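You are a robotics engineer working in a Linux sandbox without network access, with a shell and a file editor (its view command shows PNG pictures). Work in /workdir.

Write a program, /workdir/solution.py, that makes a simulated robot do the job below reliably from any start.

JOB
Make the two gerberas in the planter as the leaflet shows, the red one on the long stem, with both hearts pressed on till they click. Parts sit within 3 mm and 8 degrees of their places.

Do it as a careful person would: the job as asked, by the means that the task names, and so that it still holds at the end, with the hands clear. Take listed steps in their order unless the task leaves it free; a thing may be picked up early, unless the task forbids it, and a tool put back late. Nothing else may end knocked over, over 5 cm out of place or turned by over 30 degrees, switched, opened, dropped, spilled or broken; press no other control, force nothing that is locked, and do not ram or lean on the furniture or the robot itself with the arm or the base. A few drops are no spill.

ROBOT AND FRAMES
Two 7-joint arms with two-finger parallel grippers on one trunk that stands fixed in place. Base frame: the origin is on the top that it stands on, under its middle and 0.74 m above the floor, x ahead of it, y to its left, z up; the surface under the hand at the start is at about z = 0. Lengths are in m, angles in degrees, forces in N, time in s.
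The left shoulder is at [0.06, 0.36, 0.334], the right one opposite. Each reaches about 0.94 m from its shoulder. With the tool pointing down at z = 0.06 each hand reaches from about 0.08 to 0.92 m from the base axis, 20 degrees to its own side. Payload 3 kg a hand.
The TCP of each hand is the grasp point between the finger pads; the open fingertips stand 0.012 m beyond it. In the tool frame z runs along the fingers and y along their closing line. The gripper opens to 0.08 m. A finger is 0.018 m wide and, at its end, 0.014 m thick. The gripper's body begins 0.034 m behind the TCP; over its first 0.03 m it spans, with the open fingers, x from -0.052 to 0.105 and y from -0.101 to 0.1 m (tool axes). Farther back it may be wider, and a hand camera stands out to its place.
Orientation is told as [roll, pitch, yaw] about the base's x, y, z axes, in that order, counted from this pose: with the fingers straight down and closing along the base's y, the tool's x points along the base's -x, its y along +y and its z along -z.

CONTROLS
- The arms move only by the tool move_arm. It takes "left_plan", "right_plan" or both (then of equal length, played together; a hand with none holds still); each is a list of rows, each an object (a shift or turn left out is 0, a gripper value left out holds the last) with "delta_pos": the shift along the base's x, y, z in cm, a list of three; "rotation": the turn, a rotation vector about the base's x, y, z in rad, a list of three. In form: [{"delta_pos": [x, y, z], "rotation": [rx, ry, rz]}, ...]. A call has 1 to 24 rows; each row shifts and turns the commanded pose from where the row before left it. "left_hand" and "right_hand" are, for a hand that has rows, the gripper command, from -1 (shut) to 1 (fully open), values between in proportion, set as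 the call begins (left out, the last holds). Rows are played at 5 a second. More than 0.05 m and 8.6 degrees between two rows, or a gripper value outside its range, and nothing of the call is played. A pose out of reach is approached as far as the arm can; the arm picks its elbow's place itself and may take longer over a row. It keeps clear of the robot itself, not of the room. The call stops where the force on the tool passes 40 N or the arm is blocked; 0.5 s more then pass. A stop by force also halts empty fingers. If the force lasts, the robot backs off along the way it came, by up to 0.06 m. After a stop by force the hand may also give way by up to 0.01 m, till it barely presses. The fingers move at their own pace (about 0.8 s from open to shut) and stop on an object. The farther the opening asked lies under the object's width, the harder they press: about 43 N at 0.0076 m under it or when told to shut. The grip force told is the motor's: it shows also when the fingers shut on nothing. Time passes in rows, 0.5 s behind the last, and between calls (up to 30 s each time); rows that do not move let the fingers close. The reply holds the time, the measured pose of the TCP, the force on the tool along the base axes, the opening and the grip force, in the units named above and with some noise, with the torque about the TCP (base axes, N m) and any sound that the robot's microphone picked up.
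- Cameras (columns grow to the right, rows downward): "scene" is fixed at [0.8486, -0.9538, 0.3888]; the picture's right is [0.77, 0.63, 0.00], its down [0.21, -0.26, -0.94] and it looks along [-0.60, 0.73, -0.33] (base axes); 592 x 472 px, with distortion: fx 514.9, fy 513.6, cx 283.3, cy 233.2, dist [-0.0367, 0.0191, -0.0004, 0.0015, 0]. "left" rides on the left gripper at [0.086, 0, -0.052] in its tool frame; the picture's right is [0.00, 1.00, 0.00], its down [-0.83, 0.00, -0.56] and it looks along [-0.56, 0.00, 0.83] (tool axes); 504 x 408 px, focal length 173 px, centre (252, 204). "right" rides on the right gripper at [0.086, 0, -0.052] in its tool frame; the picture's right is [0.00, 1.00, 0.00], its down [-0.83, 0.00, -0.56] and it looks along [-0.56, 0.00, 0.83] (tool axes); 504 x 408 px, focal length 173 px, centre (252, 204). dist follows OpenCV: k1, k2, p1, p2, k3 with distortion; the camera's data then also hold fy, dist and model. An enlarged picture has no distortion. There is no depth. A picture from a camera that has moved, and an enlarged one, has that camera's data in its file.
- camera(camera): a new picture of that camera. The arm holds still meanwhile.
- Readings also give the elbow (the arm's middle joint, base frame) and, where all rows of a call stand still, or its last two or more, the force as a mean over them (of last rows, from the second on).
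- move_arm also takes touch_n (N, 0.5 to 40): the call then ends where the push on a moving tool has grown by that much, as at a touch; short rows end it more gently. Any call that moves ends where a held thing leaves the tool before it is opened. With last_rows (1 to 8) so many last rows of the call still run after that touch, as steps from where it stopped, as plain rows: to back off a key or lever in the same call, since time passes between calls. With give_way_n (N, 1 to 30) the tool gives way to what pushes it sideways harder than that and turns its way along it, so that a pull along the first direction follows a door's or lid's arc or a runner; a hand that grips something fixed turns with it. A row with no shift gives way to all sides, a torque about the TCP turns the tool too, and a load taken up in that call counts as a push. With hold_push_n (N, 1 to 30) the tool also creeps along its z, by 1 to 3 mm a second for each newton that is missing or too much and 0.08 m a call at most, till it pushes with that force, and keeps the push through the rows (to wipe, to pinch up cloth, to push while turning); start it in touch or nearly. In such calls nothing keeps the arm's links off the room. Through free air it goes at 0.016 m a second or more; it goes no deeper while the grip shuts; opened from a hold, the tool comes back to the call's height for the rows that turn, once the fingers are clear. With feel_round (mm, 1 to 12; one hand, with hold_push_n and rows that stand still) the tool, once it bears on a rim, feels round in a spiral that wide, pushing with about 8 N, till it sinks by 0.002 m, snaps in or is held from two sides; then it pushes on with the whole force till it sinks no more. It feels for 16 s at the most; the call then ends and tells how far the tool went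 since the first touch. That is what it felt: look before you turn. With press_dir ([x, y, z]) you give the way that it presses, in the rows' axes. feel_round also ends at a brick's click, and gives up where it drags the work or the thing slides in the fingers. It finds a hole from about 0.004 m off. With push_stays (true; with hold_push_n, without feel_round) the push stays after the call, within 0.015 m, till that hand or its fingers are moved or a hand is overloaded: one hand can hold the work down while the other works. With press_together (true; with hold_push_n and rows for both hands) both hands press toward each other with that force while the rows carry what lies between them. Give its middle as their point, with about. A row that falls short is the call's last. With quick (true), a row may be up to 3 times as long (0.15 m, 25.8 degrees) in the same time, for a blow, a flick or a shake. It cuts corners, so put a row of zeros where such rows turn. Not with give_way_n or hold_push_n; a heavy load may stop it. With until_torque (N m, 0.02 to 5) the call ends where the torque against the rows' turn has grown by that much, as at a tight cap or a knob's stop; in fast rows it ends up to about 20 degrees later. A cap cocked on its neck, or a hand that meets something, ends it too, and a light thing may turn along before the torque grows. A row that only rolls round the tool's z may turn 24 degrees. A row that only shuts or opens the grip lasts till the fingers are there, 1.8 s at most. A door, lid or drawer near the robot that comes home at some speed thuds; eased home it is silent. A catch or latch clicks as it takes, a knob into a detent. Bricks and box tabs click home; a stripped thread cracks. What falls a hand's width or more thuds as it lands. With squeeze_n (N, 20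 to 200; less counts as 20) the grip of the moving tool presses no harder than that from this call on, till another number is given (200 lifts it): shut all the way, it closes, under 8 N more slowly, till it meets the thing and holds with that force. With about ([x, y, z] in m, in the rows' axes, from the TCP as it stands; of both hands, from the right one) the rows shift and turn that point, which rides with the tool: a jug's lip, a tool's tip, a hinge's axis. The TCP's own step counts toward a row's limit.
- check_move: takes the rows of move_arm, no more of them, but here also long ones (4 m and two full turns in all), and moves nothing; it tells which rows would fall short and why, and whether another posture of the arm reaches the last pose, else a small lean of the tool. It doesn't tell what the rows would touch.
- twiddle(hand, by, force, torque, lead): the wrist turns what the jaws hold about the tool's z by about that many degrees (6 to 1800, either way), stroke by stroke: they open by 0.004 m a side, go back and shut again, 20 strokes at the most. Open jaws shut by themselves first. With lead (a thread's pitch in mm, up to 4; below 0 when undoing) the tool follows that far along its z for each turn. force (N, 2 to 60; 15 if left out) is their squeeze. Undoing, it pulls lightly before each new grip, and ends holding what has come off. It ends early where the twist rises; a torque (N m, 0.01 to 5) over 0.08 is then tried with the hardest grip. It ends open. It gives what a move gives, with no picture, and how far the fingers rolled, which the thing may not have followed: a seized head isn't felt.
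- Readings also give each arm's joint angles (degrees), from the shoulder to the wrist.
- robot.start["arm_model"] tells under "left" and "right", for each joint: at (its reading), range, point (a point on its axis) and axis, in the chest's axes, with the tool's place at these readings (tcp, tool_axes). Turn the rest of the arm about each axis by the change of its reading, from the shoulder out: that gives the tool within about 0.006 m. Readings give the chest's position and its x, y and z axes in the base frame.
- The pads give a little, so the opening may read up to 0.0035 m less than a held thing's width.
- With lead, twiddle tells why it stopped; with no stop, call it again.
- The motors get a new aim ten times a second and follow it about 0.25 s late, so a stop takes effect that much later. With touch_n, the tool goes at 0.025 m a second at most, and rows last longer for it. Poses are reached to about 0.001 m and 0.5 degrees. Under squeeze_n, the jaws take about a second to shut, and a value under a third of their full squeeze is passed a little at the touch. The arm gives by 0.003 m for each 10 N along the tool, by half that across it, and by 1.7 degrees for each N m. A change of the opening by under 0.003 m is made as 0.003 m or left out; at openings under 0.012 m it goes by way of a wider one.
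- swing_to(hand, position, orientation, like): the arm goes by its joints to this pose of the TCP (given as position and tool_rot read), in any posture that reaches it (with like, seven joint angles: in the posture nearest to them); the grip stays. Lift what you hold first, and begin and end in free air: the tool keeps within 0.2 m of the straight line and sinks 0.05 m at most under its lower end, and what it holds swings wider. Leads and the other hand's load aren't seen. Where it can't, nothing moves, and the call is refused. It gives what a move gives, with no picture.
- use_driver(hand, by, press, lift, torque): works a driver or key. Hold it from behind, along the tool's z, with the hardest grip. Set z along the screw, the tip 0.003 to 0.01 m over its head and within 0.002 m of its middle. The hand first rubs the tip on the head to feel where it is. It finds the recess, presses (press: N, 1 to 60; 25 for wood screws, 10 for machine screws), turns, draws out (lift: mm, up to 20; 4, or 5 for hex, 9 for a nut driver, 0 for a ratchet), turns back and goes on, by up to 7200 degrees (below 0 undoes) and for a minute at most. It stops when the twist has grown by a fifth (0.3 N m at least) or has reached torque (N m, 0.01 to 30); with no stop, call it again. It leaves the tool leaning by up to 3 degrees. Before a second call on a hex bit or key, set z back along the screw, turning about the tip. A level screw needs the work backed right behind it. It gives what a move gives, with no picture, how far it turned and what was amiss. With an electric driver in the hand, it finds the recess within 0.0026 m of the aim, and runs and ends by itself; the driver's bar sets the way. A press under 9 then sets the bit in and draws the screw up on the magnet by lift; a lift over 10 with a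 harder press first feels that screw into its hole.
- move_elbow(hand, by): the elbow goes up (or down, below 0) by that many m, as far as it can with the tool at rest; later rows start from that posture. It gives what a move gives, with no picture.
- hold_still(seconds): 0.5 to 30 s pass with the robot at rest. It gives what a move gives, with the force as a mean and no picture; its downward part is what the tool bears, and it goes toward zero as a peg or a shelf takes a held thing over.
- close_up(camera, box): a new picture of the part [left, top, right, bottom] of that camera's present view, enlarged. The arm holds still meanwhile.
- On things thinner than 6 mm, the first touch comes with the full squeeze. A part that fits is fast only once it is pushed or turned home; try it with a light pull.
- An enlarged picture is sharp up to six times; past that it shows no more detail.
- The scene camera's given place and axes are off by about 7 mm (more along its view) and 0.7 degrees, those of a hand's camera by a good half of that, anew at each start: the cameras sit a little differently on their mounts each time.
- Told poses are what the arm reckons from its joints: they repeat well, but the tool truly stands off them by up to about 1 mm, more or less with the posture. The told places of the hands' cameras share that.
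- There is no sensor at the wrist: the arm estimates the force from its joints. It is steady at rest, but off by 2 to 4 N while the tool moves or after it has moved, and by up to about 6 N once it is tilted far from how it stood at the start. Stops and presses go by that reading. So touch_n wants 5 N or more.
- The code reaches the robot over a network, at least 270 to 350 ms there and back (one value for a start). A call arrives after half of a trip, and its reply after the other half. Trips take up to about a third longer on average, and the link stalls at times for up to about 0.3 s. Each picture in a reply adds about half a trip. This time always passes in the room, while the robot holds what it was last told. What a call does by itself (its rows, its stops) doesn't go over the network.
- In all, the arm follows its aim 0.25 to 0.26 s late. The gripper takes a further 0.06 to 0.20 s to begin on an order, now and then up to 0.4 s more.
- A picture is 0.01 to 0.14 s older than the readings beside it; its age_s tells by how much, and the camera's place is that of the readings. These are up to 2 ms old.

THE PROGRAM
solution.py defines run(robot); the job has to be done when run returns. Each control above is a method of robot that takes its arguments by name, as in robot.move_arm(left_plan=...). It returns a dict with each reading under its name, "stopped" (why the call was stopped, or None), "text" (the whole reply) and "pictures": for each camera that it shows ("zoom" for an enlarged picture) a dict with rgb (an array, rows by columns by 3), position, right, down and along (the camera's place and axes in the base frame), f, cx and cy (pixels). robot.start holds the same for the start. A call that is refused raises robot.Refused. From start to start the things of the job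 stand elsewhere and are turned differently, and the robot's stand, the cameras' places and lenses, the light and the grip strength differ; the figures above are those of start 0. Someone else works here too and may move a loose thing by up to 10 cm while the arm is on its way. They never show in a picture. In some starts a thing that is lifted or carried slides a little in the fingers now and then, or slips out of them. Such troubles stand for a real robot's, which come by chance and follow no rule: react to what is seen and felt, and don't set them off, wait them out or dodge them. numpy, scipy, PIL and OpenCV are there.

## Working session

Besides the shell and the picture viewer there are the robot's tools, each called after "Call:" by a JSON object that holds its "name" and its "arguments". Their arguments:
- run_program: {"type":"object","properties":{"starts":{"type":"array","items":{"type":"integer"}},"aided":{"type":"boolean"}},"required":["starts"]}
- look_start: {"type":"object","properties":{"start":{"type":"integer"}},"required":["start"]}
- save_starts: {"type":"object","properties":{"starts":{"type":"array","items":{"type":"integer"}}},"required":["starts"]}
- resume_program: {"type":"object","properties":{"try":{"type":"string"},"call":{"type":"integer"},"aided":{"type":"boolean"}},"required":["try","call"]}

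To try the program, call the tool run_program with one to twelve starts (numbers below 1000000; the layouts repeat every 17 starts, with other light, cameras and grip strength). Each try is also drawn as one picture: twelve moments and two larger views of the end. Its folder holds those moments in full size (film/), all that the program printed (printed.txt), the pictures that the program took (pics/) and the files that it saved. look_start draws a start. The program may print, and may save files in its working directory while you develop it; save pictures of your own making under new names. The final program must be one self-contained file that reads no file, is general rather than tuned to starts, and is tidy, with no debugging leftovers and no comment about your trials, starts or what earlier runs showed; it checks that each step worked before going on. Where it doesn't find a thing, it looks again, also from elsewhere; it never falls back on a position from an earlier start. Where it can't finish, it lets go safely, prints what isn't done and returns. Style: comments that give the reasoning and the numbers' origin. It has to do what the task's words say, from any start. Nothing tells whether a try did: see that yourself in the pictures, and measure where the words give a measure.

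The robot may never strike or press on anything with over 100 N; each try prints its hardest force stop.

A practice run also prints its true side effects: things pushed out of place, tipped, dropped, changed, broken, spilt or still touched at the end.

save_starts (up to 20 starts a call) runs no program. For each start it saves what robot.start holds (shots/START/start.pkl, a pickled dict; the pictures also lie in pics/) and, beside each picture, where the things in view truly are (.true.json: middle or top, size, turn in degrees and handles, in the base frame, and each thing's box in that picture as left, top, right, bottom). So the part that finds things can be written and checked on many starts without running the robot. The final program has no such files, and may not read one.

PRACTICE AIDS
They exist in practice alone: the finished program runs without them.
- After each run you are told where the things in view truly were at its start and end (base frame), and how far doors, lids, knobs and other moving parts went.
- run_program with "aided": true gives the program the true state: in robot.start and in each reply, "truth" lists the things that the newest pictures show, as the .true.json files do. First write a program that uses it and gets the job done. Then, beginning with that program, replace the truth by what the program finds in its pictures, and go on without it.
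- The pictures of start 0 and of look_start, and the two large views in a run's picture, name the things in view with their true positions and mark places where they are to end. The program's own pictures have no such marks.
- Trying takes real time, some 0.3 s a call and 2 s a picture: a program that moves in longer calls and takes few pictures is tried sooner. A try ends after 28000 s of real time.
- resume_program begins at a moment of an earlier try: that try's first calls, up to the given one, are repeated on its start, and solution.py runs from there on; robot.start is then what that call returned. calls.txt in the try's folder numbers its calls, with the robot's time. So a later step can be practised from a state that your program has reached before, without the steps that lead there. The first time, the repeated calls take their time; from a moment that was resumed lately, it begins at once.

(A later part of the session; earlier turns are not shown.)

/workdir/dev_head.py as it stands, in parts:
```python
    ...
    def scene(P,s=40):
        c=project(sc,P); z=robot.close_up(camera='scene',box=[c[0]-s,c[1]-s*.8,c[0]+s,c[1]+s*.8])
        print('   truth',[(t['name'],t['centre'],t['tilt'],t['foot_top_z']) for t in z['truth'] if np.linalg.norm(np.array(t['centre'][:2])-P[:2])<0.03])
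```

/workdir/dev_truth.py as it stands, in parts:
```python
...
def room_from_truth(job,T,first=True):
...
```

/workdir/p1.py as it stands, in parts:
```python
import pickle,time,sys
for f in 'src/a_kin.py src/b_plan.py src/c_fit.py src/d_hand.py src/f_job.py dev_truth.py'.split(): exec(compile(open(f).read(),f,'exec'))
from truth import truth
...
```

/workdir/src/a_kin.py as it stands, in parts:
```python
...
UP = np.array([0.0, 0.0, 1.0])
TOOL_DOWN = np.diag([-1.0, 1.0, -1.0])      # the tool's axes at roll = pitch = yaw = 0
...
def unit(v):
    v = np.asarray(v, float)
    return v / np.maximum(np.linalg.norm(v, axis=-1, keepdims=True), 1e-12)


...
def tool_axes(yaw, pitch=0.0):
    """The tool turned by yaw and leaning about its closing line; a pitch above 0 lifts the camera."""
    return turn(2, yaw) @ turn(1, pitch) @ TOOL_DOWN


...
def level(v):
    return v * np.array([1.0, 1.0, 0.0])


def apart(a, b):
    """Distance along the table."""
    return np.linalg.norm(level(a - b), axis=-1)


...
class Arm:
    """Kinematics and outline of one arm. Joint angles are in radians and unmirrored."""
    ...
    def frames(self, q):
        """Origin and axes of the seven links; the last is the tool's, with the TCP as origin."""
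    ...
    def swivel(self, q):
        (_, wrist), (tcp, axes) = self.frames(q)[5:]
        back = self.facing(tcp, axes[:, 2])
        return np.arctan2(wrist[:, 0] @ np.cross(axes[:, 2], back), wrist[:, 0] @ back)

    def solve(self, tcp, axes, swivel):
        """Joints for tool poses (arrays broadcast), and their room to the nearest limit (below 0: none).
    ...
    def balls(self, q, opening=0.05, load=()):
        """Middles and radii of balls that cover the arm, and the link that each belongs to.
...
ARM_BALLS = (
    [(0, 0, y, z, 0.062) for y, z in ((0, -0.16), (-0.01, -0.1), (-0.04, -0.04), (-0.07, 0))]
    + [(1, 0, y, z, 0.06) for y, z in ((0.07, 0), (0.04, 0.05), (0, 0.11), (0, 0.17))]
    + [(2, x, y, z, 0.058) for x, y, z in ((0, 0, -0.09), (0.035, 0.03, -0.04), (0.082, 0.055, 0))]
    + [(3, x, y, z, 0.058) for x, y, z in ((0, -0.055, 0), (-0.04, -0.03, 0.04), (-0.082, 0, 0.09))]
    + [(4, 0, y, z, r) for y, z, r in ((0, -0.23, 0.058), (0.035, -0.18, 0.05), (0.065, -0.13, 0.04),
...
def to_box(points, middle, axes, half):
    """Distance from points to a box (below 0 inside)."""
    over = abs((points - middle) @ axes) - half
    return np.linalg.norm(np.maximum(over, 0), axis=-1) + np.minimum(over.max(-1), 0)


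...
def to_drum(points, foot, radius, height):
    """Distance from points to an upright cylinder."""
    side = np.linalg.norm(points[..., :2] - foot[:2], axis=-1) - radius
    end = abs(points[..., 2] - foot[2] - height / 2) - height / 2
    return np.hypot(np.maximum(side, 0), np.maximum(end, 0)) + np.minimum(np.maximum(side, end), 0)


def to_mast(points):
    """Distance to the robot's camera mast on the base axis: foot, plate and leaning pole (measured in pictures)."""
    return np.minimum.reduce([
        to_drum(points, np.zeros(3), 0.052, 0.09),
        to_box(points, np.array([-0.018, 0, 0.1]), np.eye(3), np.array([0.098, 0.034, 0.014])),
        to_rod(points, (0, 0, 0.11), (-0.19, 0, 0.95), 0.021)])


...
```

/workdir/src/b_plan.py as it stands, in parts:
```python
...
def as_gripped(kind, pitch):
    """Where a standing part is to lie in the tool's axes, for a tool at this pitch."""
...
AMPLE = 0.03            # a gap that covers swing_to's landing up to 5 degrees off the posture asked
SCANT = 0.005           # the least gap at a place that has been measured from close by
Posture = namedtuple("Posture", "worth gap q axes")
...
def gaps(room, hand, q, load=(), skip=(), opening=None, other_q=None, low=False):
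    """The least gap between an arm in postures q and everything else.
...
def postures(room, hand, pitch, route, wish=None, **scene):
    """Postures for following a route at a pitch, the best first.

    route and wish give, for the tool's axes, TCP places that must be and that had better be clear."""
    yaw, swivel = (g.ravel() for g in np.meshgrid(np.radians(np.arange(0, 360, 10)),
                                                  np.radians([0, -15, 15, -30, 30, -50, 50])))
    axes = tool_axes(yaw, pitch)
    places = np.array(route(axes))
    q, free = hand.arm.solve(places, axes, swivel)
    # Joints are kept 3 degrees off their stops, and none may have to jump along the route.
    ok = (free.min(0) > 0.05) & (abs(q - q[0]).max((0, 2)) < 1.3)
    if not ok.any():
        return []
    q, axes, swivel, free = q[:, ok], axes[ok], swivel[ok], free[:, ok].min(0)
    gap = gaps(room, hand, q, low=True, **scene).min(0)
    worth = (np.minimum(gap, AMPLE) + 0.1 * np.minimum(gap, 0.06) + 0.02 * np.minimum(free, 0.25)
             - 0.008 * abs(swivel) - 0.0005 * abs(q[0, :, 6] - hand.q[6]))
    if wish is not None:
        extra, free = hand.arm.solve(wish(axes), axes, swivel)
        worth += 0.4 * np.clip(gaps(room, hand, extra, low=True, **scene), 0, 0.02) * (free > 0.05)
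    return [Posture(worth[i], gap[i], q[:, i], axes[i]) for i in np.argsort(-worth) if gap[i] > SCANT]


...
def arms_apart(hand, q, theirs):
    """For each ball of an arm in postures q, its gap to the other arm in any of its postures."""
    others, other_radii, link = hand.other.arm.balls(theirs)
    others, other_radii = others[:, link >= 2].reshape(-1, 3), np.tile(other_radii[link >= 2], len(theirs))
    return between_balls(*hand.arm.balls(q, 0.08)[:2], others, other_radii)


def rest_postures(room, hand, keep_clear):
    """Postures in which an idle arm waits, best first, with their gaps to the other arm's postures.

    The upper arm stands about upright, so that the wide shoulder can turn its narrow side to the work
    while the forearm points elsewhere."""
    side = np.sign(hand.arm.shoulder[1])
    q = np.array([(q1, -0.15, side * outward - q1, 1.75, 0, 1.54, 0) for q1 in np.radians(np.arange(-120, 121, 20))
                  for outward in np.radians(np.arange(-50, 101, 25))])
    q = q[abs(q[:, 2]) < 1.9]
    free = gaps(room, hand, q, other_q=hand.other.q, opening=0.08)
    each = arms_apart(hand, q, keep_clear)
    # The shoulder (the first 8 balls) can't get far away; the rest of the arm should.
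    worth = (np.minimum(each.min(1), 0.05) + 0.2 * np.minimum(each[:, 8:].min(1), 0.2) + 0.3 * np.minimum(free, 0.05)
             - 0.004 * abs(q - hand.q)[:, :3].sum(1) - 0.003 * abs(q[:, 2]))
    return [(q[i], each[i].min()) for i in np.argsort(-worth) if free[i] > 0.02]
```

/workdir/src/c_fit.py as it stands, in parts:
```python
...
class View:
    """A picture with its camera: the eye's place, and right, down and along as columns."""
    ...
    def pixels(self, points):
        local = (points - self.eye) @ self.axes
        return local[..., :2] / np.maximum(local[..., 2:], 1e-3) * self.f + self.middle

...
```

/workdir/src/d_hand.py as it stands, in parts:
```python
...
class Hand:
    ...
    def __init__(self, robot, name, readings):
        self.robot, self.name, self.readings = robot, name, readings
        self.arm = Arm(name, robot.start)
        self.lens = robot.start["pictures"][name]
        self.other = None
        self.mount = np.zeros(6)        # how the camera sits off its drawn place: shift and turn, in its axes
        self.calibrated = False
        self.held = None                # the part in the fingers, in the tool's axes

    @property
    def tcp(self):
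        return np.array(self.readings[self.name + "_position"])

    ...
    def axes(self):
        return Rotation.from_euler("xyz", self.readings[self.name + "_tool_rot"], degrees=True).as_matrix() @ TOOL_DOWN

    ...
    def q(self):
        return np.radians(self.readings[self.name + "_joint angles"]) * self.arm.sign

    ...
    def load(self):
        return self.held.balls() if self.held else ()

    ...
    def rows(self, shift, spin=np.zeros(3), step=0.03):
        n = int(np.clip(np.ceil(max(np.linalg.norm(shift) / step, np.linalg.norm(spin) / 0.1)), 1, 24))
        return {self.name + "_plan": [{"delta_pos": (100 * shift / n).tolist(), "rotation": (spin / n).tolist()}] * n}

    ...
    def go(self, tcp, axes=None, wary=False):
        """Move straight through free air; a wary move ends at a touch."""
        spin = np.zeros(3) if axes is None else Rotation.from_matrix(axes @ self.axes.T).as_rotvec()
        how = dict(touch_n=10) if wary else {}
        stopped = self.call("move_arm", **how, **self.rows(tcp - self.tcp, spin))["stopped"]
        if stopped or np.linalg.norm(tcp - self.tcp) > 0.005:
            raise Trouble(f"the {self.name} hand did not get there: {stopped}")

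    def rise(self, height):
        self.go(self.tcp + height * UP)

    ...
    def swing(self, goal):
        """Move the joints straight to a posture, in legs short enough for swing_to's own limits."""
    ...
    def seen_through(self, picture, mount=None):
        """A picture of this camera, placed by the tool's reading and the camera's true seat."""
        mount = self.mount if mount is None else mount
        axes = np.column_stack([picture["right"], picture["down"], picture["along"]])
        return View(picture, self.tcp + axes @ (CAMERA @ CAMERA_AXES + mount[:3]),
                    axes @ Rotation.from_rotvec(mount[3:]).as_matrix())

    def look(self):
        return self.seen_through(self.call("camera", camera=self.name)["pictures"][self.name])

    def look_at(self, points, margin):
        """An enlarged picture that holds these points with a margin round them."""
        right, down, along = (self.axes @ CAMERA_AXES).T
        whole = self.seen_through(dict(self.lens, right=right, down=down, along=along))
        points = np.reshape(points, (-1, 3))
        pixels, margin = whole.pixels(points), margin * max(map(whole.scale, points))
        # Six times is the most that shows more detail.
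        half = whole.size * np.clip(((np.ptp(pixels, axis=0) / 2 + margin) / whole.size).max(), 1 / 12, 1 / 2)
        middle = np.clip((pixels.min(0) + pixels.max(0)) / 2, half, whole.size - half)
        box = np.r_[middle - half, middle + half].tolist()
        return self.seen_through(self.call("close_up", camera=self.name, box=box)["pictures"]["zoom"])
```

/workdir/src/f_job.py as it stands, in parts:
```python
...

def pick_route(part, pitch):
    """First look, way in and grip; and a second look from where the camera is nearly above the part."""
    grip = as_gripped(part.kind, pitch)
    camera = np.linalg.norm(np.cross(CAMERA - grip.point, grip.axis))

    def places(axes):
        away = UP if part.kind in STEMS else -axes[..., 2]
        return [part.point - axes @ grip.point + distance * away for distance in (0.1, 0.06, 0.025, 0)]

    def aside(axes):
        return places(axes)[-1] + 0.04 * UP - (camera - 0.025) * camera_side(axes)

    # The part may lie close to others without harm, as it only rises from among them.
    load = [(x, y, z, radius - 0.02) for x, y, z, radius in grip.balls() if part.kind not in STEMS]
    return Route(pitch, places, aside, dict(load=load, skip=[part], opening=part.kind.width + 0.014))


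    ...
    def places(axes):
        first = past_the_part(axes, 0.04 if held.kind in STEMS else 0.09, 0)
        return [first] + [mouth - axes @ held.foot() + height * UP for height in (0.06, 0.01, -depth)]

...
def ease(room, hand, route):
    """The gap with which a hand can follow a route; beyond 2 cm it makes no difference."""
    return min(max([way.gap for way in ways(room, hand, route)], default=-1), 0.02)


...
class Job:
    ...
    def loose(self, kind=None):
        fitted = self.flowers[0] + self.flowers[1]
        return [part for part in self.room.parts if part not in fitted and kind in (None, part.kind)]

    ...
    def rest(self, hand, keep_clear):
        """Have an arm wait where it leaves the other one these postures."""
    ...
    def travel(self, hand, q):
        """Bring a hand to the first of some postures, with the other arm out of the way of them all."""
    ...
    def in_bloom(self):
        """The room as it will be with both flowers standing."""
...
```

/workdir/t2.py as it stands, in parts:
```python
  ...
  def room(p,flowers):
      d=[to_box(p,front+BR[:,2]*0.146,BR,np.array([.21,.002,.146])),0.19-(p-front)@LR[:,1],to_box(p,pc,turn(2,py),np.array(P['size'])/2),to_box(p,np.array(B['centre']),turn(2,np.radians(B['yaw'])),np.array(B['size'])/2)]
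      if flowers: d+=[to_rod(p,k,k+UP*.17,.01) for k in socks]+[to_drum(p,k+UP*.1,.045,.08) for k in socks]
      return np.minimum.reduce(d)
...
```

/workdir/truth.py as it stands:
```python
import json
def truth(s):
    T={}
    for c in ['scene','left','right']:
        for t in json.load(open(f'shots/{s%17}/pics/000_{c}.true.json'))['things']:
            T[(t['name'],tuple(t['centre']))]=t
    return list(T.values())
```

```bash
cd /workdir; wc -l src/*; cat runs/009_start5/calls.txt; cat > mock.py <<'E'
import pickle,time,sys,copy
for f in 'src/a_kin.py src/b_plan.py src/c_fit.py src/d_hand.py src/f_job.py dev_truth.py'.split(): exec(compile(open(f).read(),f,'exec'))
from truth import truth
class Mock:
    class Refused(Exception): pass
    def __init__(s,n):
        s.start=pickle.load(open(f'shots/{n}/start.pkl','rb')); s.A={k:Arm(k,s.start) for k in('left','right')}
        s.q={k:np.radians(s.start[k+'_joint angles'])*s.A[k].sign for k in s.A}; s.w={k:.08 for k in s.A}; s.n=0; s.swings=0
    def reply(s):
        s.n+=1; r={'stopped':None,'text':''}
        for k,a in s.A.items():
            p,R=a.frames(s.q[k])[6]; r[k+'_position']=p.tolist(); r[k+'_tool_rot']=Rotation.from_matrix(R@TOOL_DOWN).as_euler('xyz',degrees=True).tolist()
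            r[k+'_joint angles']=np.degrees(s.q[k]*a.sign).tolist(); r[k+'_width']=s.w[k]
        return r
    def swing_to(s,hand,position,orientation,like): s.swings+=1; s.q[hand]=np.radians(like)*s.A[hand].sign; return s.reply()
    def check_move(s,**k): return {'stopped':None}
    def move_arm(s,touch_n=None,**k):
        for n,a in s.A.items():
            if n+'_hand' in k: s.w[n]=(k[n+'_hand']+1)*.04
            if n+'_plan' in k:
                p,R=a.frames(s.q[n])[6]; sw=a.swivel(s.q[n])
                for row in k[n+'_plan']:
                    p=p+np.array(row.get('delta_pos',[0,0,0]))/100; R=Rotation.from_rotvec(row.get('rotation',[0,0,0])).as_matrix()@R
                if k[n+'_plan']!=[{}]:
                    q,free=a.solve(p,R,sw)
                    if free>-.01: s.q[n]=q
        return s.reply()
E
cat > p2.py <<'E'
exec(open('mock.py').read())
robot=Mock(5); job=Job(robot); room_from_truth(job,truth(5)); L,Rr=job.hands
for h in job.hands: h.rise(0.1)
job.rest(L,Rr.q[None]); print(L.q,L.tcp)
q,fr=Rr.arm.solve(np.array([0.3,-0.1,0.33]),tool_axes(0.5),0); print(q,fr,Rr.q)
o=rest_postures(job.room,L,q[None]); print(o[:5])
print(gaps(job.room,Rr,q),gaps(job.room,Rr,Rr.q))
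job.travel(Rr,q[None])
E
python3 p2.py
```

```text
  210 src/a_kin.py
  218 src/b_plan.py
  157 src/c_fit.py
  125 src/d_hand.py
  423 src/f_job.py
 1133 total
1 1.5 s move_arm
2 3.2 s move_arm
3 5.2 s swing_to
4 7.2 s swing_to
5 9.1 s swing_to
6 15.2 s swing_to
[-0.34906585 -0.15       -0.52359878  1.75        0.          1.54
  0.        ] [ 0.38115477 -0.03966814  0.51249884]
[ 8.25376851e-01 -6.08801175e-01 -1.11022302e-16  2.65797857e+00
 -2.77555756e-17  1.09241526e+00  3.25376851e-01] 0.37889433142739337 [-0.40869239 -0.60267924  0.0136366   2.43855114  0.0074426   1.30572025
 -0.40142573]
[(array([-1.74532925, -0.15      ,  0.87266463,  1.75      ,  0.        ,
        1.54      ,  0.        ]), np.float64(-0.016774743540028753)), (array([-2.0943951 , -0.15      ,  1.22173048,  1.75      ,  0.        ,
        1.54      ,  0.        ]), np.float64(-0.01461148547259678)), (array([-1.3962634 , -0.15      ,  0.52359878,  1.75      ,  0.        ,
        1.54      ,  0.        ]), np.float64(-0.027428828568970727)), (array([-1.04719755, -0.15      ,  0.17453293,  1.75      ,  0.        ,
        1.54      ,  0.        ]), np.float64(-0.036336817356267245)), (array([-0.6981317 , -0.15      , -0.17453293,  1.75      ,  0.        ,
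        1.54      ,  0.        ]), np.float64(-0.04550738210083785))]
0.15401957074371905 0.1921020138498743Traceback (most recent call last):
  File "/workdir/p2.py", line 8, in <module>
    job.travel(Rr,q[None])
    ~~~~~~~~~~^^^^^^^^^^^^
  File "src/f_job.py", line 106, in travel
    raise Trouble(f"no free way for the {hand.name} arm")
Trouble: no free way for the right arm
```

```bash
cd /workdir; python3 - <<'E'
s=open('src/b_plan.py').read()
a=s.index('def rest_postures')
s=s[:a]+'''def held_high(q1, q7=0.0):
    """The arm raised over its shoulder, with the tool pointing down from 0.76 m: above all the work."""
    return np.array([q1, -0.15, 0, 1.0, 0, np.pi - 0.85, q7])


def rest_postures(room, hand, keep_clear):
    """Postures in which an idle arm waits, best first, with their gaps to the other arm's postures.
    What matters most is that the wide shoulder turns its narrow side to the work."""
    q = np.array([held_high(q1) for q1 in np.radians(np.arange(-130, 131, 10))])
    free = gaps(room, hand, q, other_q=hand.other.q, opening=0.08)
    each = arms_apart(hand, q, keep_clear)
    # The shoulder (the first 8 balls) can't get far away; the rest of the arm should.
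    worth = (np.minimum(each.min(1), 0.05) + 0.2 * np.minimum(each[:, 8:].min(1), 0.15) + 0.3 * np.minimum(free, 0.05)
             - 0.004 * abs(q[:, 0] - hand.q[0]))
    return [(q[i], each[i].min()) for i in np.argsort(-worth) if free[i] > 0.01]
'''
open('src/b_plan.py','w').write(s)
E
cat >> p2.py <<'E'
print(np.degrees(L.arm.low),np.degrees(L.arm.high)); print(L.q,L.tcp,Rr.tcp)
E
python3 p2.py; cat > build.py <<'E'
import sys,glob
extra=sys.argv[1:]
src=''.join(open(f).read() for f in sorted(glob.glob('/workdir/src/*.py')))
open('/workdir/solution.py','w').write(src+''.join(open(f).read() for f in extra))
E
python3 -c "
from truth import truth
open('dev_t5.py','w').write('TRUTH='+repr(truth(5))+'\n')"; python3 build.py dev_truth.py dev_probe.py dev_t5.py
```

```text
[-0.6981317  -0.15        0.          1.          0.          2.29159265
  0.        ] [0.33297643 0.13094557 0.76709975]
[ 8.25376851e-01 -6.08801175e-01 -1.11022302e-16  2.65797857e+00
 -2.77555756e-17  1.09241526e+00  3.25376851e-01] 0.37889433142739337 [-0.40869239 -0.60267924  0.0136366   2.43855114  0.0074426   1.30572025
 -0.40142573]
[(array([-0.6981317 , -0.15      ,  0.        ,  1.        ,  0.        ,
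        2.29159265,  0.        ]), np.float64(0.21524944720333272)), (array([-0.87266463, -0.15      ,  0.        ,  1.        ,  0.        ,
        2.29159265,  0.        ]), np.float64(0.19424277354160785)), (array([-1.04719755, -0.15      ,  0.        ,  1.        ,  0.        ,
        2.29159265,  0.        ]), np.float64(0.19440564260197063)), (array([-1.22173048, -0.15      ,  0.        ,  1.        ,  0.        ,
        2.29159265,  0.        ]), np.float64(0.1915403115727206)), (array([-1.3962634 , -0.15      ,  0.        ,  1.        ,  0.        ,
        2.29159265,  0.        ]), np.float64(0.2008909948297059))]
0.15401957074371905 0.1921020138498743
[-164.  -99. -164.    6. -164.  -33. -119.] [164.  99. 164. 174. 164. 179. 209.]
[-0.6981317  -0.15        0.          1.          0.          2.29159265
  0.        ] [0.33297643 0.13094557 0.76709975] [ 0.3  -0.1   0.33]
```

Call:
{"name": "run_program", "arguments": {"starts": [5], "aided": true}}

```text
start 5: the program ran to its end; ended at 94 s after 222 calls; force stops 0; side effects: none; picture: runs/010_start5/film.png
truly, at the start (base frame, m): stick planter middle [0.238, -0.271, 0.026], turned 91.0 degrees; long green stem middle [0.349, -0.09, 0.083], turned 23.0 degrees; green sepal ring middle [0.063, -0.226, 0.006], turned -173.0 degrees; large red petal ring middle [0.225, -0.024, 0.006], turned 129.0 degrees; small red petal ring middle [0.489, -0.402, 0.006], turned -55.0 degrees; short green stem middle [0.388, -0.182, 0.066], turned 23.0 degrees; green sepal ring middle [0.344, -0.386, 0.006], turned 138.0 degrees; large yellow petal ring middle [0.61, -0.256, 0.006], turned -123.0 degrees; small yellow petal ring middle [0.29, 0.22, 0.006], turned -169.0 degrees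; brown flower heart middle [0.085, 0.016, 0.007], turned -164.0 degrees; brown flower heart middle [0.477, -0.206, 0.007], turned 111.0 degrees; leaflet middle [0.596, 0.008, 0.133], turned -45.0 degrees; stem block middle [0.368, -0.136, 0.015], turned -67.0 degrees
truly, at the end (base frame, m): stick planter middle [0.238, -0.271, 0.026], turned 91.0 degrees; long green stem middle [0.349, -0.09, 0.083], turned 23.0 degrees; green sepal ring middle [0.063, -0.226, 0.006], turned -173.0 degrees; large red petal ring middle [0.225, -0.024, 0.006], turned 129.0 degrees; small red petal ring middle [0.489, -0.402, 0.006], turned -55.0 degrees; short green stem middle [0.388, -0.182, 0.066], turned 23.0 degrees; green sepal ring middle [0.344, -0.386, 0.006], turned 138.0 degrees; large yellow petal ring middle [0.61, -0.256, 0.006], turned -123.0 degrees; small yellow petal ring middle [0.29, 0.22, 0.006], turned -169.0 degrees; brown flower heart middle [0.085, 0.016, 0.007], turned -164.0 degrees; brown flower heart middle [0.477, -0.206, 0.007], turned 111.0 degrees; stem block middle [0.368, -0.136, 0.015], turned -67.0 degrees; leaflet middle [0.596, 0.008, 0.133], turned -45.0 degrees
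[-0.58293997 -0.16057029 -0.08552113  1.0140363  -0.02268928  2.2794
  0.01745329] [0.3331 0.1311 0.7668]
right hand would fall short: row 1 (row 1: the arm would meet the robot's body; short by 0.098 m and 10.0 degrees; no clear posture reaches the last pose from here)
every row is in reach
right hand would fall short: row 1 (row 1: the arm would meet the robot's body; short by 0.144 m and 65.0 degrees; another posture of the arm reaches the last pose)
-30 XXXXXXXXXOOOOOooooXXXXXX 17.473984003067017
-20 XXXXXXXXXOOOOOoooXXXXXXX 33.87847018241882
0 XXXOXXXXXXOOOOXoXXXXXXOX 51.446661949157715
30 OOOOOOXXXXXXXXXXXXXXXOOO 67.93262386322021
40 OOOOOOXXXXXXXXXXXXXXOOOO 85.3660261631012
50 OOOOOOXXXXXXXXXXXXXXOOOO 102.55132985115051
x limit z 0.015 yaw 180 0.085
x limit z 0.015 yaw 0 0.144
x limit z 0.015 yaw 90 0.136
x limit z 0.06 yaw 180 0.07
x limit z 0.06 yaw 0 0.12
x limit z 0.06 yaw 90 0.12
x limit z 0.1 yaw 180 0.062
x limit z 0.1 yaw 0 0.112
x limit z 0.1 yaw 90 0.109
x limit z 0.2 yaw 180 0.054
x limit z 0.2 yaw 0 0.089
x limit z 0.2 yaw 90 0.085
```

```bash
cd /workdir; ls runs/005_start5/pics runs/006_start13/pics | head -60; cat > v1.py <<'E'
exec(open('mock.py').read())
ims=[]
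for s in (0,5,6,8,13,15):
    p=pickle.load(open(f'shots/{s}/start.pkl','rb'))['pictures']['scene']
    v=View(p,p['position'],np.c_[p['right'],p['down'],p['along']]); c=v.pixels(np.array([0,0,.08])); print(s,c,p['position'])
    if 40<c[0]<550 and 40<c[1]<430:
        im=cv2.getRectSubPix(p['rgb'][:,:,::-1].copy(),(120,120),tuple(c)); ims.append(cv2.resize(im,None,fx=4,fy=4,interpolation=cv2.INTER_CUBIC))
while len(ims)%3: ims.append(ims[0]*0)
cv2.imwrite('m1.png',np.vstack([np.hstack(ims[i:i+3]) for i in range(0,len(ims),3)]))
E
python3 v1.py
```

```text
runs/005_start5/pics:
000_left.json
000_left.png
000_right.json
000_right.png
000_scene.json
000_scene.png
007_right.json
007_right.png
008_zoom.json
008_zoom.png
009_zoom.json
009_zoom.png
011_zoom.json
011_zoom.png
012_zoom.json
012_zoom.png
013_zoom.json
013_zoom.png
017_zoom.json
017_zoom.png
018_zoom.json
018_zoom.png

runs/006_start13/pics:
000_left.json
000_left.png
000_right.json
000_right.png
000_scene.json
000_scene.png
002_zoom.json
002_zoom.png
005_zoom.json
005_zoom.png
008_zoom.json
008_zoom.png
012_left.json
012_left.png
015_left.json
015_left.png
0 [262.91890293 181.70287872] [ 0.8486 -0.9538  0.3888]
5 [236.12415646 347.85026198] [-0.5744  0.1538  0.56  ]
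6 [297.38552023 319.24321475] [-0.0991  0.0156  0.8825]
8 [160.55939463 187.74970841] [ 0.5672 -1.3611  0.5079]
13 [136.3390424  188.28542069] [ 0.5751 -1.0817  0.3834]
15 [280.55492818 147.78965329] [ 0.8121 -0.8933  0.5334]
```

View /workdir/m1.png

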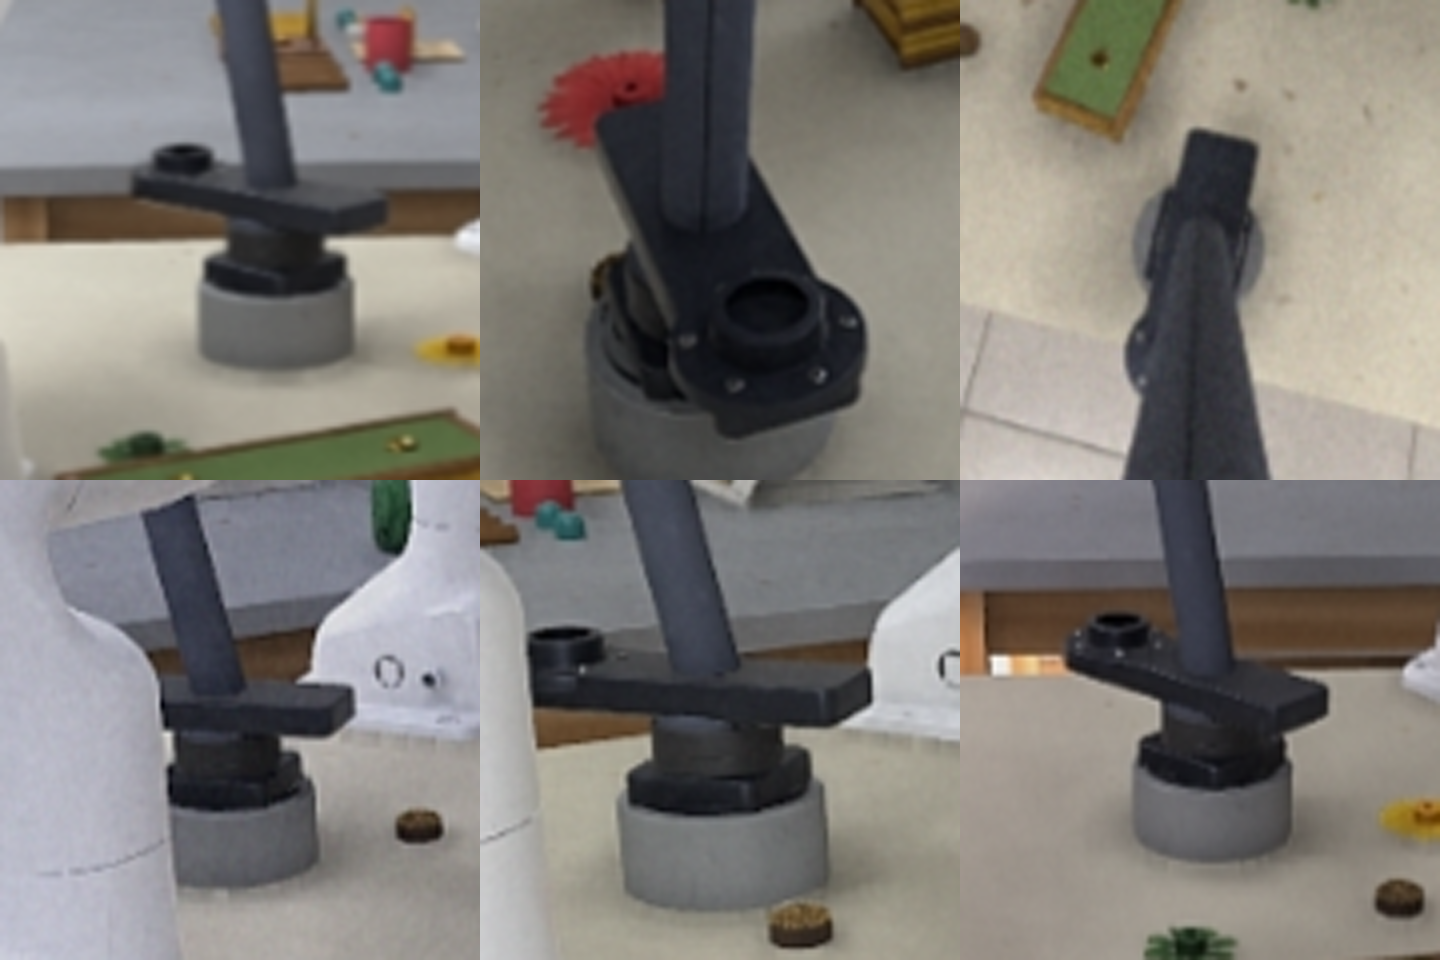

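```bash
cd /workdir; python3 - <<'E'
s=open('src/a_kin.py').read()
s=s.replace('''        to_drum(points, np.zeros(3), 0.052, 0.09),
        to_box(points, np.array([-0.018, 0, 0.1]), np.eye(3), np.array([0.098, 0.034, 0.014])),''','''        to_drum(points, np.zeros(3), 0.05, 0.065), to_drum(points, np.zeros(3), 0.034, 0.09),
        to_box(points, np.array([-0.018, 0, 0.101]), np.eye(3), np.array([0.096, 0.025, 0.012])),''')
open('src/a_kin.py','w').write(s)
s=open('src/f_job.py').read()
s=s.replace('''def pick_route(part, pitch):
    """First look, way in and grip; and a second look from where the camera is nearly above the part."""
    grip = as_gripped(part.kind, pitch)
''','''def pick_route(part, pitch, shift=0.0):
    """First look, way in and grip; and a second look from where the camera is nearly above the part.

    With a shift along the closing line, the hand keeps off something and one finger sweeps the part in."""
    grip = as_gripped(part.kind, pitch)
    grip.point[1] = shift
''').replace("opening=part.kind.width + 0.014))","opening=min(part.kind.width + 0.014 + 2 * abs(shift), 0.08)))")
open('src/f_job.py','w').write(s)
E
cat > p3.py <<'E'
exec(open('mock.py').read())
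for s,xy in((5,(.085,.016)),(1,(.09,-.057)),(16,(.09,-.064)),(6,(.119,.228)),(3,(.449,-.012)),(2,(.105,.062)),(13,(.074,-.073)),(0,(.098,.068))):
    job=Job(Mock(s)); room_from_truth(job,truth(s))
    for name,room in(('now',job.room),('bloom',job.in_bloom())):
      part=min(job.loose(),key=lambda p:apart(p.point,np.array([*xy,0])))
      print(s,part.kind.name,name,[[max(-9,round(1000*max(ease(room,h,pick_route(part,p,sh*k)) for h in job.hands for k in(-1,1)))) for p in (-.42,-.3,-.15,0,.25,.5,.68,.8)] for sh in (0,.021)])
E
python3 p3.py
```

```text
5 heart now [[-9, -9, -9, -9, -9, -9, -9, -9], [-9, -9, -9, -9, -9, -9, -9, -9]]
5 heart bloom [[-9, -9, -9, -9, -9, -9, -9, -9], [-9, -9, -9, -9, -9, -9, -9, -9]]
1 heart now [[9, 9, -9, -9, -9, 11, 11, 9], [13, 20, 11, -9, 11, 20, 20, 12]]
1 heart bloom [[9, 9, -9, -9, -9, 11, 11, -9], [13, 20, 11, -9, 11, 20, 15, -9]]
16 heart now [[13, 15, 9, -9, -9, 16, 20, 12], [13, 20, 17, 6, 13, 20, 20, 12]]
16 heart bloom [[13, 15, 9, -9, -9, 16, 20, 12], [13, 20, 17, 6, 13, 20, 20, 12]]
6 heart now [[-9, -9, -9, 9, 13, -9, -9, -9], [-9, -9, 9, 11, 12, 7, -9, -9]]
6 heart bloom [[-9, -9, -9, -9, -9, -9, -9, -9], [-9, -9, -9, -9, -9, -9, -9, -9]]
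3 heart now [[-9, -9, 10, 10, -9, -9, -9, -9], [-9, -9, 10, 17, -9, -9, -9, -9]]
3 heart bloom [[-9, -9, 10, 11, -9, 11, 5, -9], [-9, -9, 10, 17, 9, 9, -9, -9]]
2 heart now [[13, 18, 12, -9, 14, 20, 20, 12], [13, 20, 20, 14, 20, 20, 15, 12]]
2 heart bloom [[13, 18, 12, -9, 14, 20, 19, 12], [13, 20, 20, 14, 20, 20, 10, 7]]
13 heart now [[13, 17, 11, -9, -9, 17, 20, 12], [13, 18, 14, -9, 5, 20, 20, 12]]
13 heart bloom [[13, 17, 11, -9, -9, 17, 20, 12], [13, 18, 14, -9, 5, 20, 20, 10]]
0 small yellow ring now [[16, 20, 14, 6, 12, 20, 20, 15], [16, 20, 20, 14, 20, 20, 20, 15]]
0 small yellow ring bloom [[16, 20, 14, 6, 12, 20, 20, 15], [16, 20, 20, 14, 20, 20, 20, 15]]
```

```bash
cd /workdir; cat > p4.py <<'E'
exec(open('mock.py').read())
job=Job(Mock(5)); room_from_truth(job,truth(5)); room=job.room
part=min(job.loose(),key=lambda p:apart(p.point,np.array([.085,.016,0])))
h=job.hands[1]
# exact hand as points
def boxpts(x,y,z): return np.mgrid[x[0]:x[1]:7j,y[0]:y[1]:21j,z[0]:z[1]:9j].reshape(3,-1).T
body=boxpts((-1,1),(-.1,.1),(-.1,-.034)); body[:,0]*=.018+.009*(-body[:,2]-.034)/.066
H=np.vstack([body,boxpts((-.052,-.028),(-.016,.016),(-.083,-.048)),boxpts((.076,.108),(-.013,.013),(-.08,-.045))])
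for sh in (0,.021,-.021):
  for p in (-.5,-.42,-.35,-.25,.5,.68,.8,.9):
    r=pick_route(part,p,sh); yaw=np.radians(np.arange(0,360,5)); ax=tool_axes(yaw,p); pl=np.array(r.places(ax))
    P=pl[:,:,None]+H@np.swapaxes(ax,1,2); ex=np.minimum(to_mast(P),P[...,2]).min((0,2))
    q,fr=h.arm.solve(pl,ax,0.); b,rad,l=h.arm.balls(q,r.scene['opening']); d=(to_mast(b)-rad)[...,l>=5].min(0); i=np.argmax(d.min(1))
    j=np.argmin(d[i]); T=[t for t in ARM_BALLS if t[0]>=5]
    print(sh,p,'exact',round(ex.max()*1000),np.degrees(yaw[ex.argmax()]).round(),'balls',round(d[i].min()*1000),np.degrees(yaw[i]).round(),T[j] if j<len(T) else 'finger', 'free',fr[:,i].min().round(2))
E
python3 p4.py
```

```text
0 -0.5 exact -7 175.0 balls -14 260.0 (6, -0.036, 0, -0.06, 0.021) free 0.59
0 -0.42 exact -11 125.0 balls -15 255.0 (6, -0.036, 0, -0.06, 0.021) free 0.57
0 -0.35 exact -11 130.0 balls -16 255.0 (6, -0.036, 0, -0.06, 0.021) free 0.52
0 -0.25 exact -11 135.0 balls -18 255.0 (6, 0, -0.079, -0.054, 0.022) free 0.45
0 0.5 exact 1 320.0 balls -6 325.0 (6, 0, -0.037, -0.08, 0.028) free -0.09
0 0.68 exact -3 310.0 balls -5 305.0 (6, 0.092, 0, -0.062, 0.023) free -0.19
0 0.8 exact -5 300.0 balls -8 85.0 (6, 0.092, 0, -0.062, 0.023) free 0.89
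0 0.9 exact -2 0.0 balls -7 85.0 (6, 0.092, 0, -0.062, 0.023) free 0.98
0.021 -0.5 exact 1 145.0 balls -1 145.0 (6, 0, 0.073, -0.08, 0.028) free 0.18
0.021 -0.42 exact 0 155.0 balls -5 155.0 (6, -0.036, 0, -0.06, 0.021) free 0.24
0.021 -0.35 exact -2 165.0 balls -6 160.0 (6, -0.036, 0, -0.076, 0.021) free 0.27
0.021 -0.25 exact -3 175.0 balls -7 170.0 (6, -0.036, 0, -0.06, 0.021) free 0.3
0.021 0.5 exact -2 65.0 balls -7 70.0 (6, 0.092, 0, -0.062, 0.023) free 0.61
0.021 0.68 exact 1 70.0 balls 0 75.0 (6, 0.092, 0, -0.062, 0.023) free 0.77
0.021 0.8 exact 6 70.0 balls 4 75.0 (6, 0.092, 0, -0.062, 0.023) free 0.87
0.021 0.9 exact 6 55.0 balls 7 70.0 (6, 0.092, 0, -0.062, 0.023) free 0.94
-0.021 -0.5 exact 3 245.0 balls 5 245.0 (6, -0.036, 0, -0.06, 0.021) free 0.6
-0.021 -0.42 exact 0 240.0 balls 1 245.0 (6, -0.009, -0.092, -0.043, 0.01) free 0.54
-0.021 -0.35 exact -2 240.0 balls -3 240.0 (6, 0, -0.037, -0.08, 0.028) free 0.48
-0.021 -0.25 exact -5 240.0 balls -9 230.0 (6, 0, -0.037, -0.08, 0.028) free 0.39
-0.021 0.5 exact 7 340.0 balls 5 340.0 (6, 0.092, 0, -0.062, 0.023) free 0.21
-0.021 0.68 exact 8 315.0 balls 5 315.0 (6, 0.092, 0, -0.062, 0.023) free -0.29
-0.021 0.8 exact 8 310.0 balls 3 305.0 (6, 0.092, 0, -0.062, 0.023) free -0.23
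-0.021 0.9 exact 6 305.0 balls 5 305.0 (6, 0.092, 0, -0.062, 0.023) free -0.37
```

```bash
cd /workdir; python3 - <<'E'
s=open('src/b_plan.py').read()
s=s.replace("np.arange(0, 360, 10)","np.arange(0, 360, 5)").replace("SCANT = 0.005 ","SCANT = 0.002 ")
open('src/b_plan.py','w').write(s)
s=open('src/d_hand.py').read()
s=s.replace('''        self.held = None                # the part in the fingers, in the tool's axes
''','''        self.held = None                # the part in the fingers, in the tool's axes
        self.bias = 0                   # what to add to where its outline seems to be
''')
s=s.replace('''    def look_at(self, points, margin):''','''    def look_closely(self, places):
        """The whole picture at four times the size, with the detail filled in where these places are."""
        whole = self.look()
        width, height = whole.size
        rgb = cv2.resize(whole.rgb, None, fx=4, fy=4, interpolation=cv2.INTER_CUBIC)
        tiles, counts = np.unique(np.floor(whole.pixels(places) / whole.size * 4).astype(int), axis=0, return_counts=True)
        for (i, j), count in zip(tiles, counts):
            if 0 <= i < 4 and 0 <= j < 4 and count > 0.01 * len(places):
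                box = (np.array([i, j, i + 1, j + 1]) * np.tile(whole.size, 2) / 4).tolist()
                tile = self.call("close_up", camera=self.name, box=box)["pictures"]["zoom"]["rgb"]
                area = rgb[j * height:(j + 1) * height, i * width:(i + 1) * width]
                # Each picture has its own exposure.
                gain = np.median(area, (0, 1)) / np.maximum(np.median(tile, (0, 1)), 1)
                area[:] = np.clip(cv2.resize(np.asarray(tile), (width, height)) * gain, 0, 255)
        middle = 4 * whole.middle + 1.5
        return View(dict(rgb=rgb, f=4 * whole.f, cx=middle[0], cy=middle[1]), whole.eye, whole.axes)

    def look_at(self, points, margin):''')
open('src/d_hand.py','w').write(s)
E
cat > dev_log.py <<'E'

# ---- development only: a log of the calls
import pickle,time
class Logged:
    def __init__(self,robot):
        self.robot=robot; self.start=robot.start; self.Refused=robot.Refused; self.n=0; self.truth=robot.start.get('truth'); self.file=open('log.txt','w'); self.t0=time.time()
    def __getattr__(self,name):
        def call(**k):
            import sys
            who=[]; f=sys._getframe(2)
            while f and len(who)<3:
                if f.f_code.co_name not in('call','run','<lambda>','<module>','_run_code','_run_module_code','run_path','_run_module_as_main'): who.append(f.f_code.co_name)
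                f=f.f_back
            try: r=getattr(self.robot,name)(**k)
            except self.Refused as e:
                print('REFUSED',name,e,file=self.file,flush=True); raise
            self.n+=1
            if r.get('truth') is not None and r.get('pictures'): self.truth=r['truth']
            n=k.get('hand') or k.get('camera') or ('left' if 'left_plan' in k else 'right')
            line=f"{self.n} {time.time()-self.t0:.0f}s {name} {n} {'<'.join(who)}"
            if n+'_position' in r:
                line+=f" t={r['clock']} {r[n+'_position']} {r[n+'_tool_rot']} F{r[n+'_wrist_force']} w={r[n+'_width']} q={r[n+'_joint angles']}"
                if 'like' in k: line+=' dq=%.1f'%abs(np.array(k['like'])-r[n+'_joint angles']).max()
            extra={a:b for a,b in r.items() if a not in self.start and 'mean' not in a and a not in('truth','pictures')}
            print(line,r.get('stopped') or '',extra or '',file=self.file,flush=True)
            return r
        return call
E
cat > dev_probe.py <<'E'
def run(robot):
    robot=Logged(robot); job=Job(robot); out={}
    def pack(v): return dict(jpg=cv2.imencode('.png',v.rgb)[1],eye=v.eye,axes=v.axes,f=v.f,middle=v.middle)
    T=TRUTHS[min(range(17),key=lambda s:np.linalg.norm(np.array(STARTS[s])-np.r_[robot.start['left_position'],robot.start['right_position']]))]
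    out['truth']=T
    room_from_truth(job,T)
    for h in job.hands:
        out[h.name+'0']=pack(h.seen_through(robot.start['pictures'][h.name]))
        h.go(h.tcp+0.1*UP+0.05*unit(level(h.arm.shoulder-h.tcp)))
        out[h.name+'1']=pack(h.look())
    for h in job.hands:
        d=h.tcp-h.arm.shoulder; h.swing(held_high(np.arctan2(d[1],d[0]),h.q[6]))
        out[h.name+'2']=pack(h.look())
    grid=np.mgrid[0:0.85:0.02,-0.8:0.8:0.02,0:1].reshape(3,-1).T; m,b,_=job.room.leaflet
    grid=grid[(np.linalg.norm(grid,axis=1)<0.85)&((grid-m)@b<0.03)]
    for h in job.hands:
        h.swing(held_high(-0.7*np.sign(h.arm.shoulder[1])))
    for h in job.hands:
        out[h.name+'3']=pack(h.look_closely(grid))
    z=robot.close_up(camera='left',box=[126,102,252,204])['pictures']['zoom']; print(z['f'],z['cx'],z['cy'],robot.start['pictures']['left']['f'],robot.start['pictures']['left']['cx'])
    pickle.dump(out,open('survey.pkl','wb'))
E
python3 -c "
from truth import truth
import pickle
S=[pickle.load(open(f'shots/{s}/start.pkl','rb')) for s in range(17)]
open('dev_t5.py','w').write('TRUTHS='+repr([truth(s) for s in range(17)])+'\nSTARTS='+repr([s['left_position']+s['right_position'] for s in S])+'\n')"; python3 build.py dev_truth.py dev_log.py dev_probe.py dev_t5.py
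```

```text
(no output)
```

Call:
{"name": "run_program", "arguments": {"starts": [0,18], "aided": true}}

```text
start 0: the program ran to its end; ended at 26 s after 27 calls; force stops 0; side effects: none; picture: runs/011_start0/film.png
truly, at the start (base frame, m): stick planter middle [0.245, -0.263, 0.026], turned 68.0 degrees; long green stem middle [0.341, -0.1, 0.083], turned 53.0 degrees; green sepal ring middle [0.082, -0.2, 0.006], turned 174.0 degrees; large red petal ring middle [0.246, -0.012, 0.006], turned 173.0 degrees; small red petal ring middle [0.345, -0.389, 0.006], turned -42.0 degrees; short green stem middle [0.421, -0.161, 0.066], turned 53.0 degrees; green sepal ring middle [0.535, -0.541, 0.006], turned 144.0 degrees; large yellow petal ring middle [0.505, -0.276, 0.006], turned 121.0 degrees; small yellow petal ring middle [0.098, 0.068, 0.006], turned 41.0 degrees; brown flower heart middle [0.249, 0.127, 0.007], turned 31.0 degrees; brown flower heart middle [0.577, -0.195, 0.007], turned -92.0 degrees; leaflet middle [0.616, -0.026, 0.133], turned -45.0 degrees; stem block middle [0.381, -0.131, 0.015], turned -37.0 degrees
truly, at the end (base frame, m): stick planter middle [0.245, -0.263, 0.026], turned 68.0 degrees; long green stem middle [0.341, -0.1, 0.083], turned 53.0 degrees; green sepal ring middle [0.082, -0.2, 0.006], turned 174.0 degrees; large red petal ring middle [0.246, -0.012, 0.006], turned 173.0 degrees; small red petal ring middle [0.345, -0.389, 0.006], turned -42.0 degrees; short green stem middle [0.421, -0.161, 0.066], turned 53.0 degrees; green sepal ring middle [0.535, -0.541, 0.006], turned 144.0 degrees; large yellow petal ring middle [0.505, -0.276, 0.006], turned 121.0 degrees; small yellow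 petal ring middle [0.098, 0.068, 0.006], turned 41.0 degrees; brown flower heart middle [0.249, 0.127, 0.007], turned 31.0 degrees; brown flower heart middle [0.577, -0.195, 0.007], turned -92.0 degrees
691.5 504.0 408.0 172.9 252.0

start 18: the program ran to its end; ended at 25 s after 27 calls; force stops 0; side effects: none; picture: runs/011_start18/film.png
truly, at the start (base frame, m): stick planter middle [0.274, -0.184, 0.026], turned 42.0 degrees; long green stem middle [0.368, -0.049, 0.083], turned 45.0 degrees; green sepal ring middle [0.059, -0.176, 0.006], turned -52.0 degrees; large red petal ring middle [0.204, -0.013, 0.006], turned -97.0 degrees; small red petal ring middle [0.525, -0.165, 0.006], turned -43.0 degrees; short green stem middle [0.438, -0.12, 0.066], turned 45.0 degrees; green sepal ring middle [0.317, -0.346, 0.006], turned 84.0 degrees; large yellow petal ring middle [0.508, -0.299, 0.006], turned 127.0 degrees; small yellow petal ring middle [0.199, 0.157, 0.006], turned -64.0 degrees; brown flower heart middle [0.09, -0.057, 0.007], turned -49.0 degrees; brown flower heart middle [0.411, -0.374, 0.007], turned -77.0 degrees; leaflet middle [0.628, -0.032, 0.133], turned -41.0 degrees; stem block middle [0.403, -0.084, 0.015], turned -45.0 degrees
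truly, at the end (base frame, m): stick planter middle [0.274, -0.184, 0.026], turned 42.0 degrees; long green stem middle [0.368, -0.049, 0.083], turned 45.0 degrees; green sepal ring middle [0.059, -0.176, 0.006], turned -52.0 degrees; large red petal ring middle [0.204, -0.013, 0.006], turned -97.0 degrees; small red petal ring middle [0.525, -0.165, 0.006], turned -43.0 degrees; short green stem middle [0.438, -0.12, 0.066], turned 45.0 degrees; green sepal ring middle [0.317, -0.346, 0.006], turned 84.0 degrees; large yellow petal ring middle [0.508, -0.299, 0.006], turned 127.0 degrees; small yellow petal ring middle [0.199, 0.157, 0.006], turned -64.0 degrees; brown flower heart middle [0.09, -0.057, 0.007], turned -49.0 degrees; brown flower heart middle [0.411, -0.374, 0.007], turned -77.0 degrees
691.5 504.0 408.0 172.9 252.0
```

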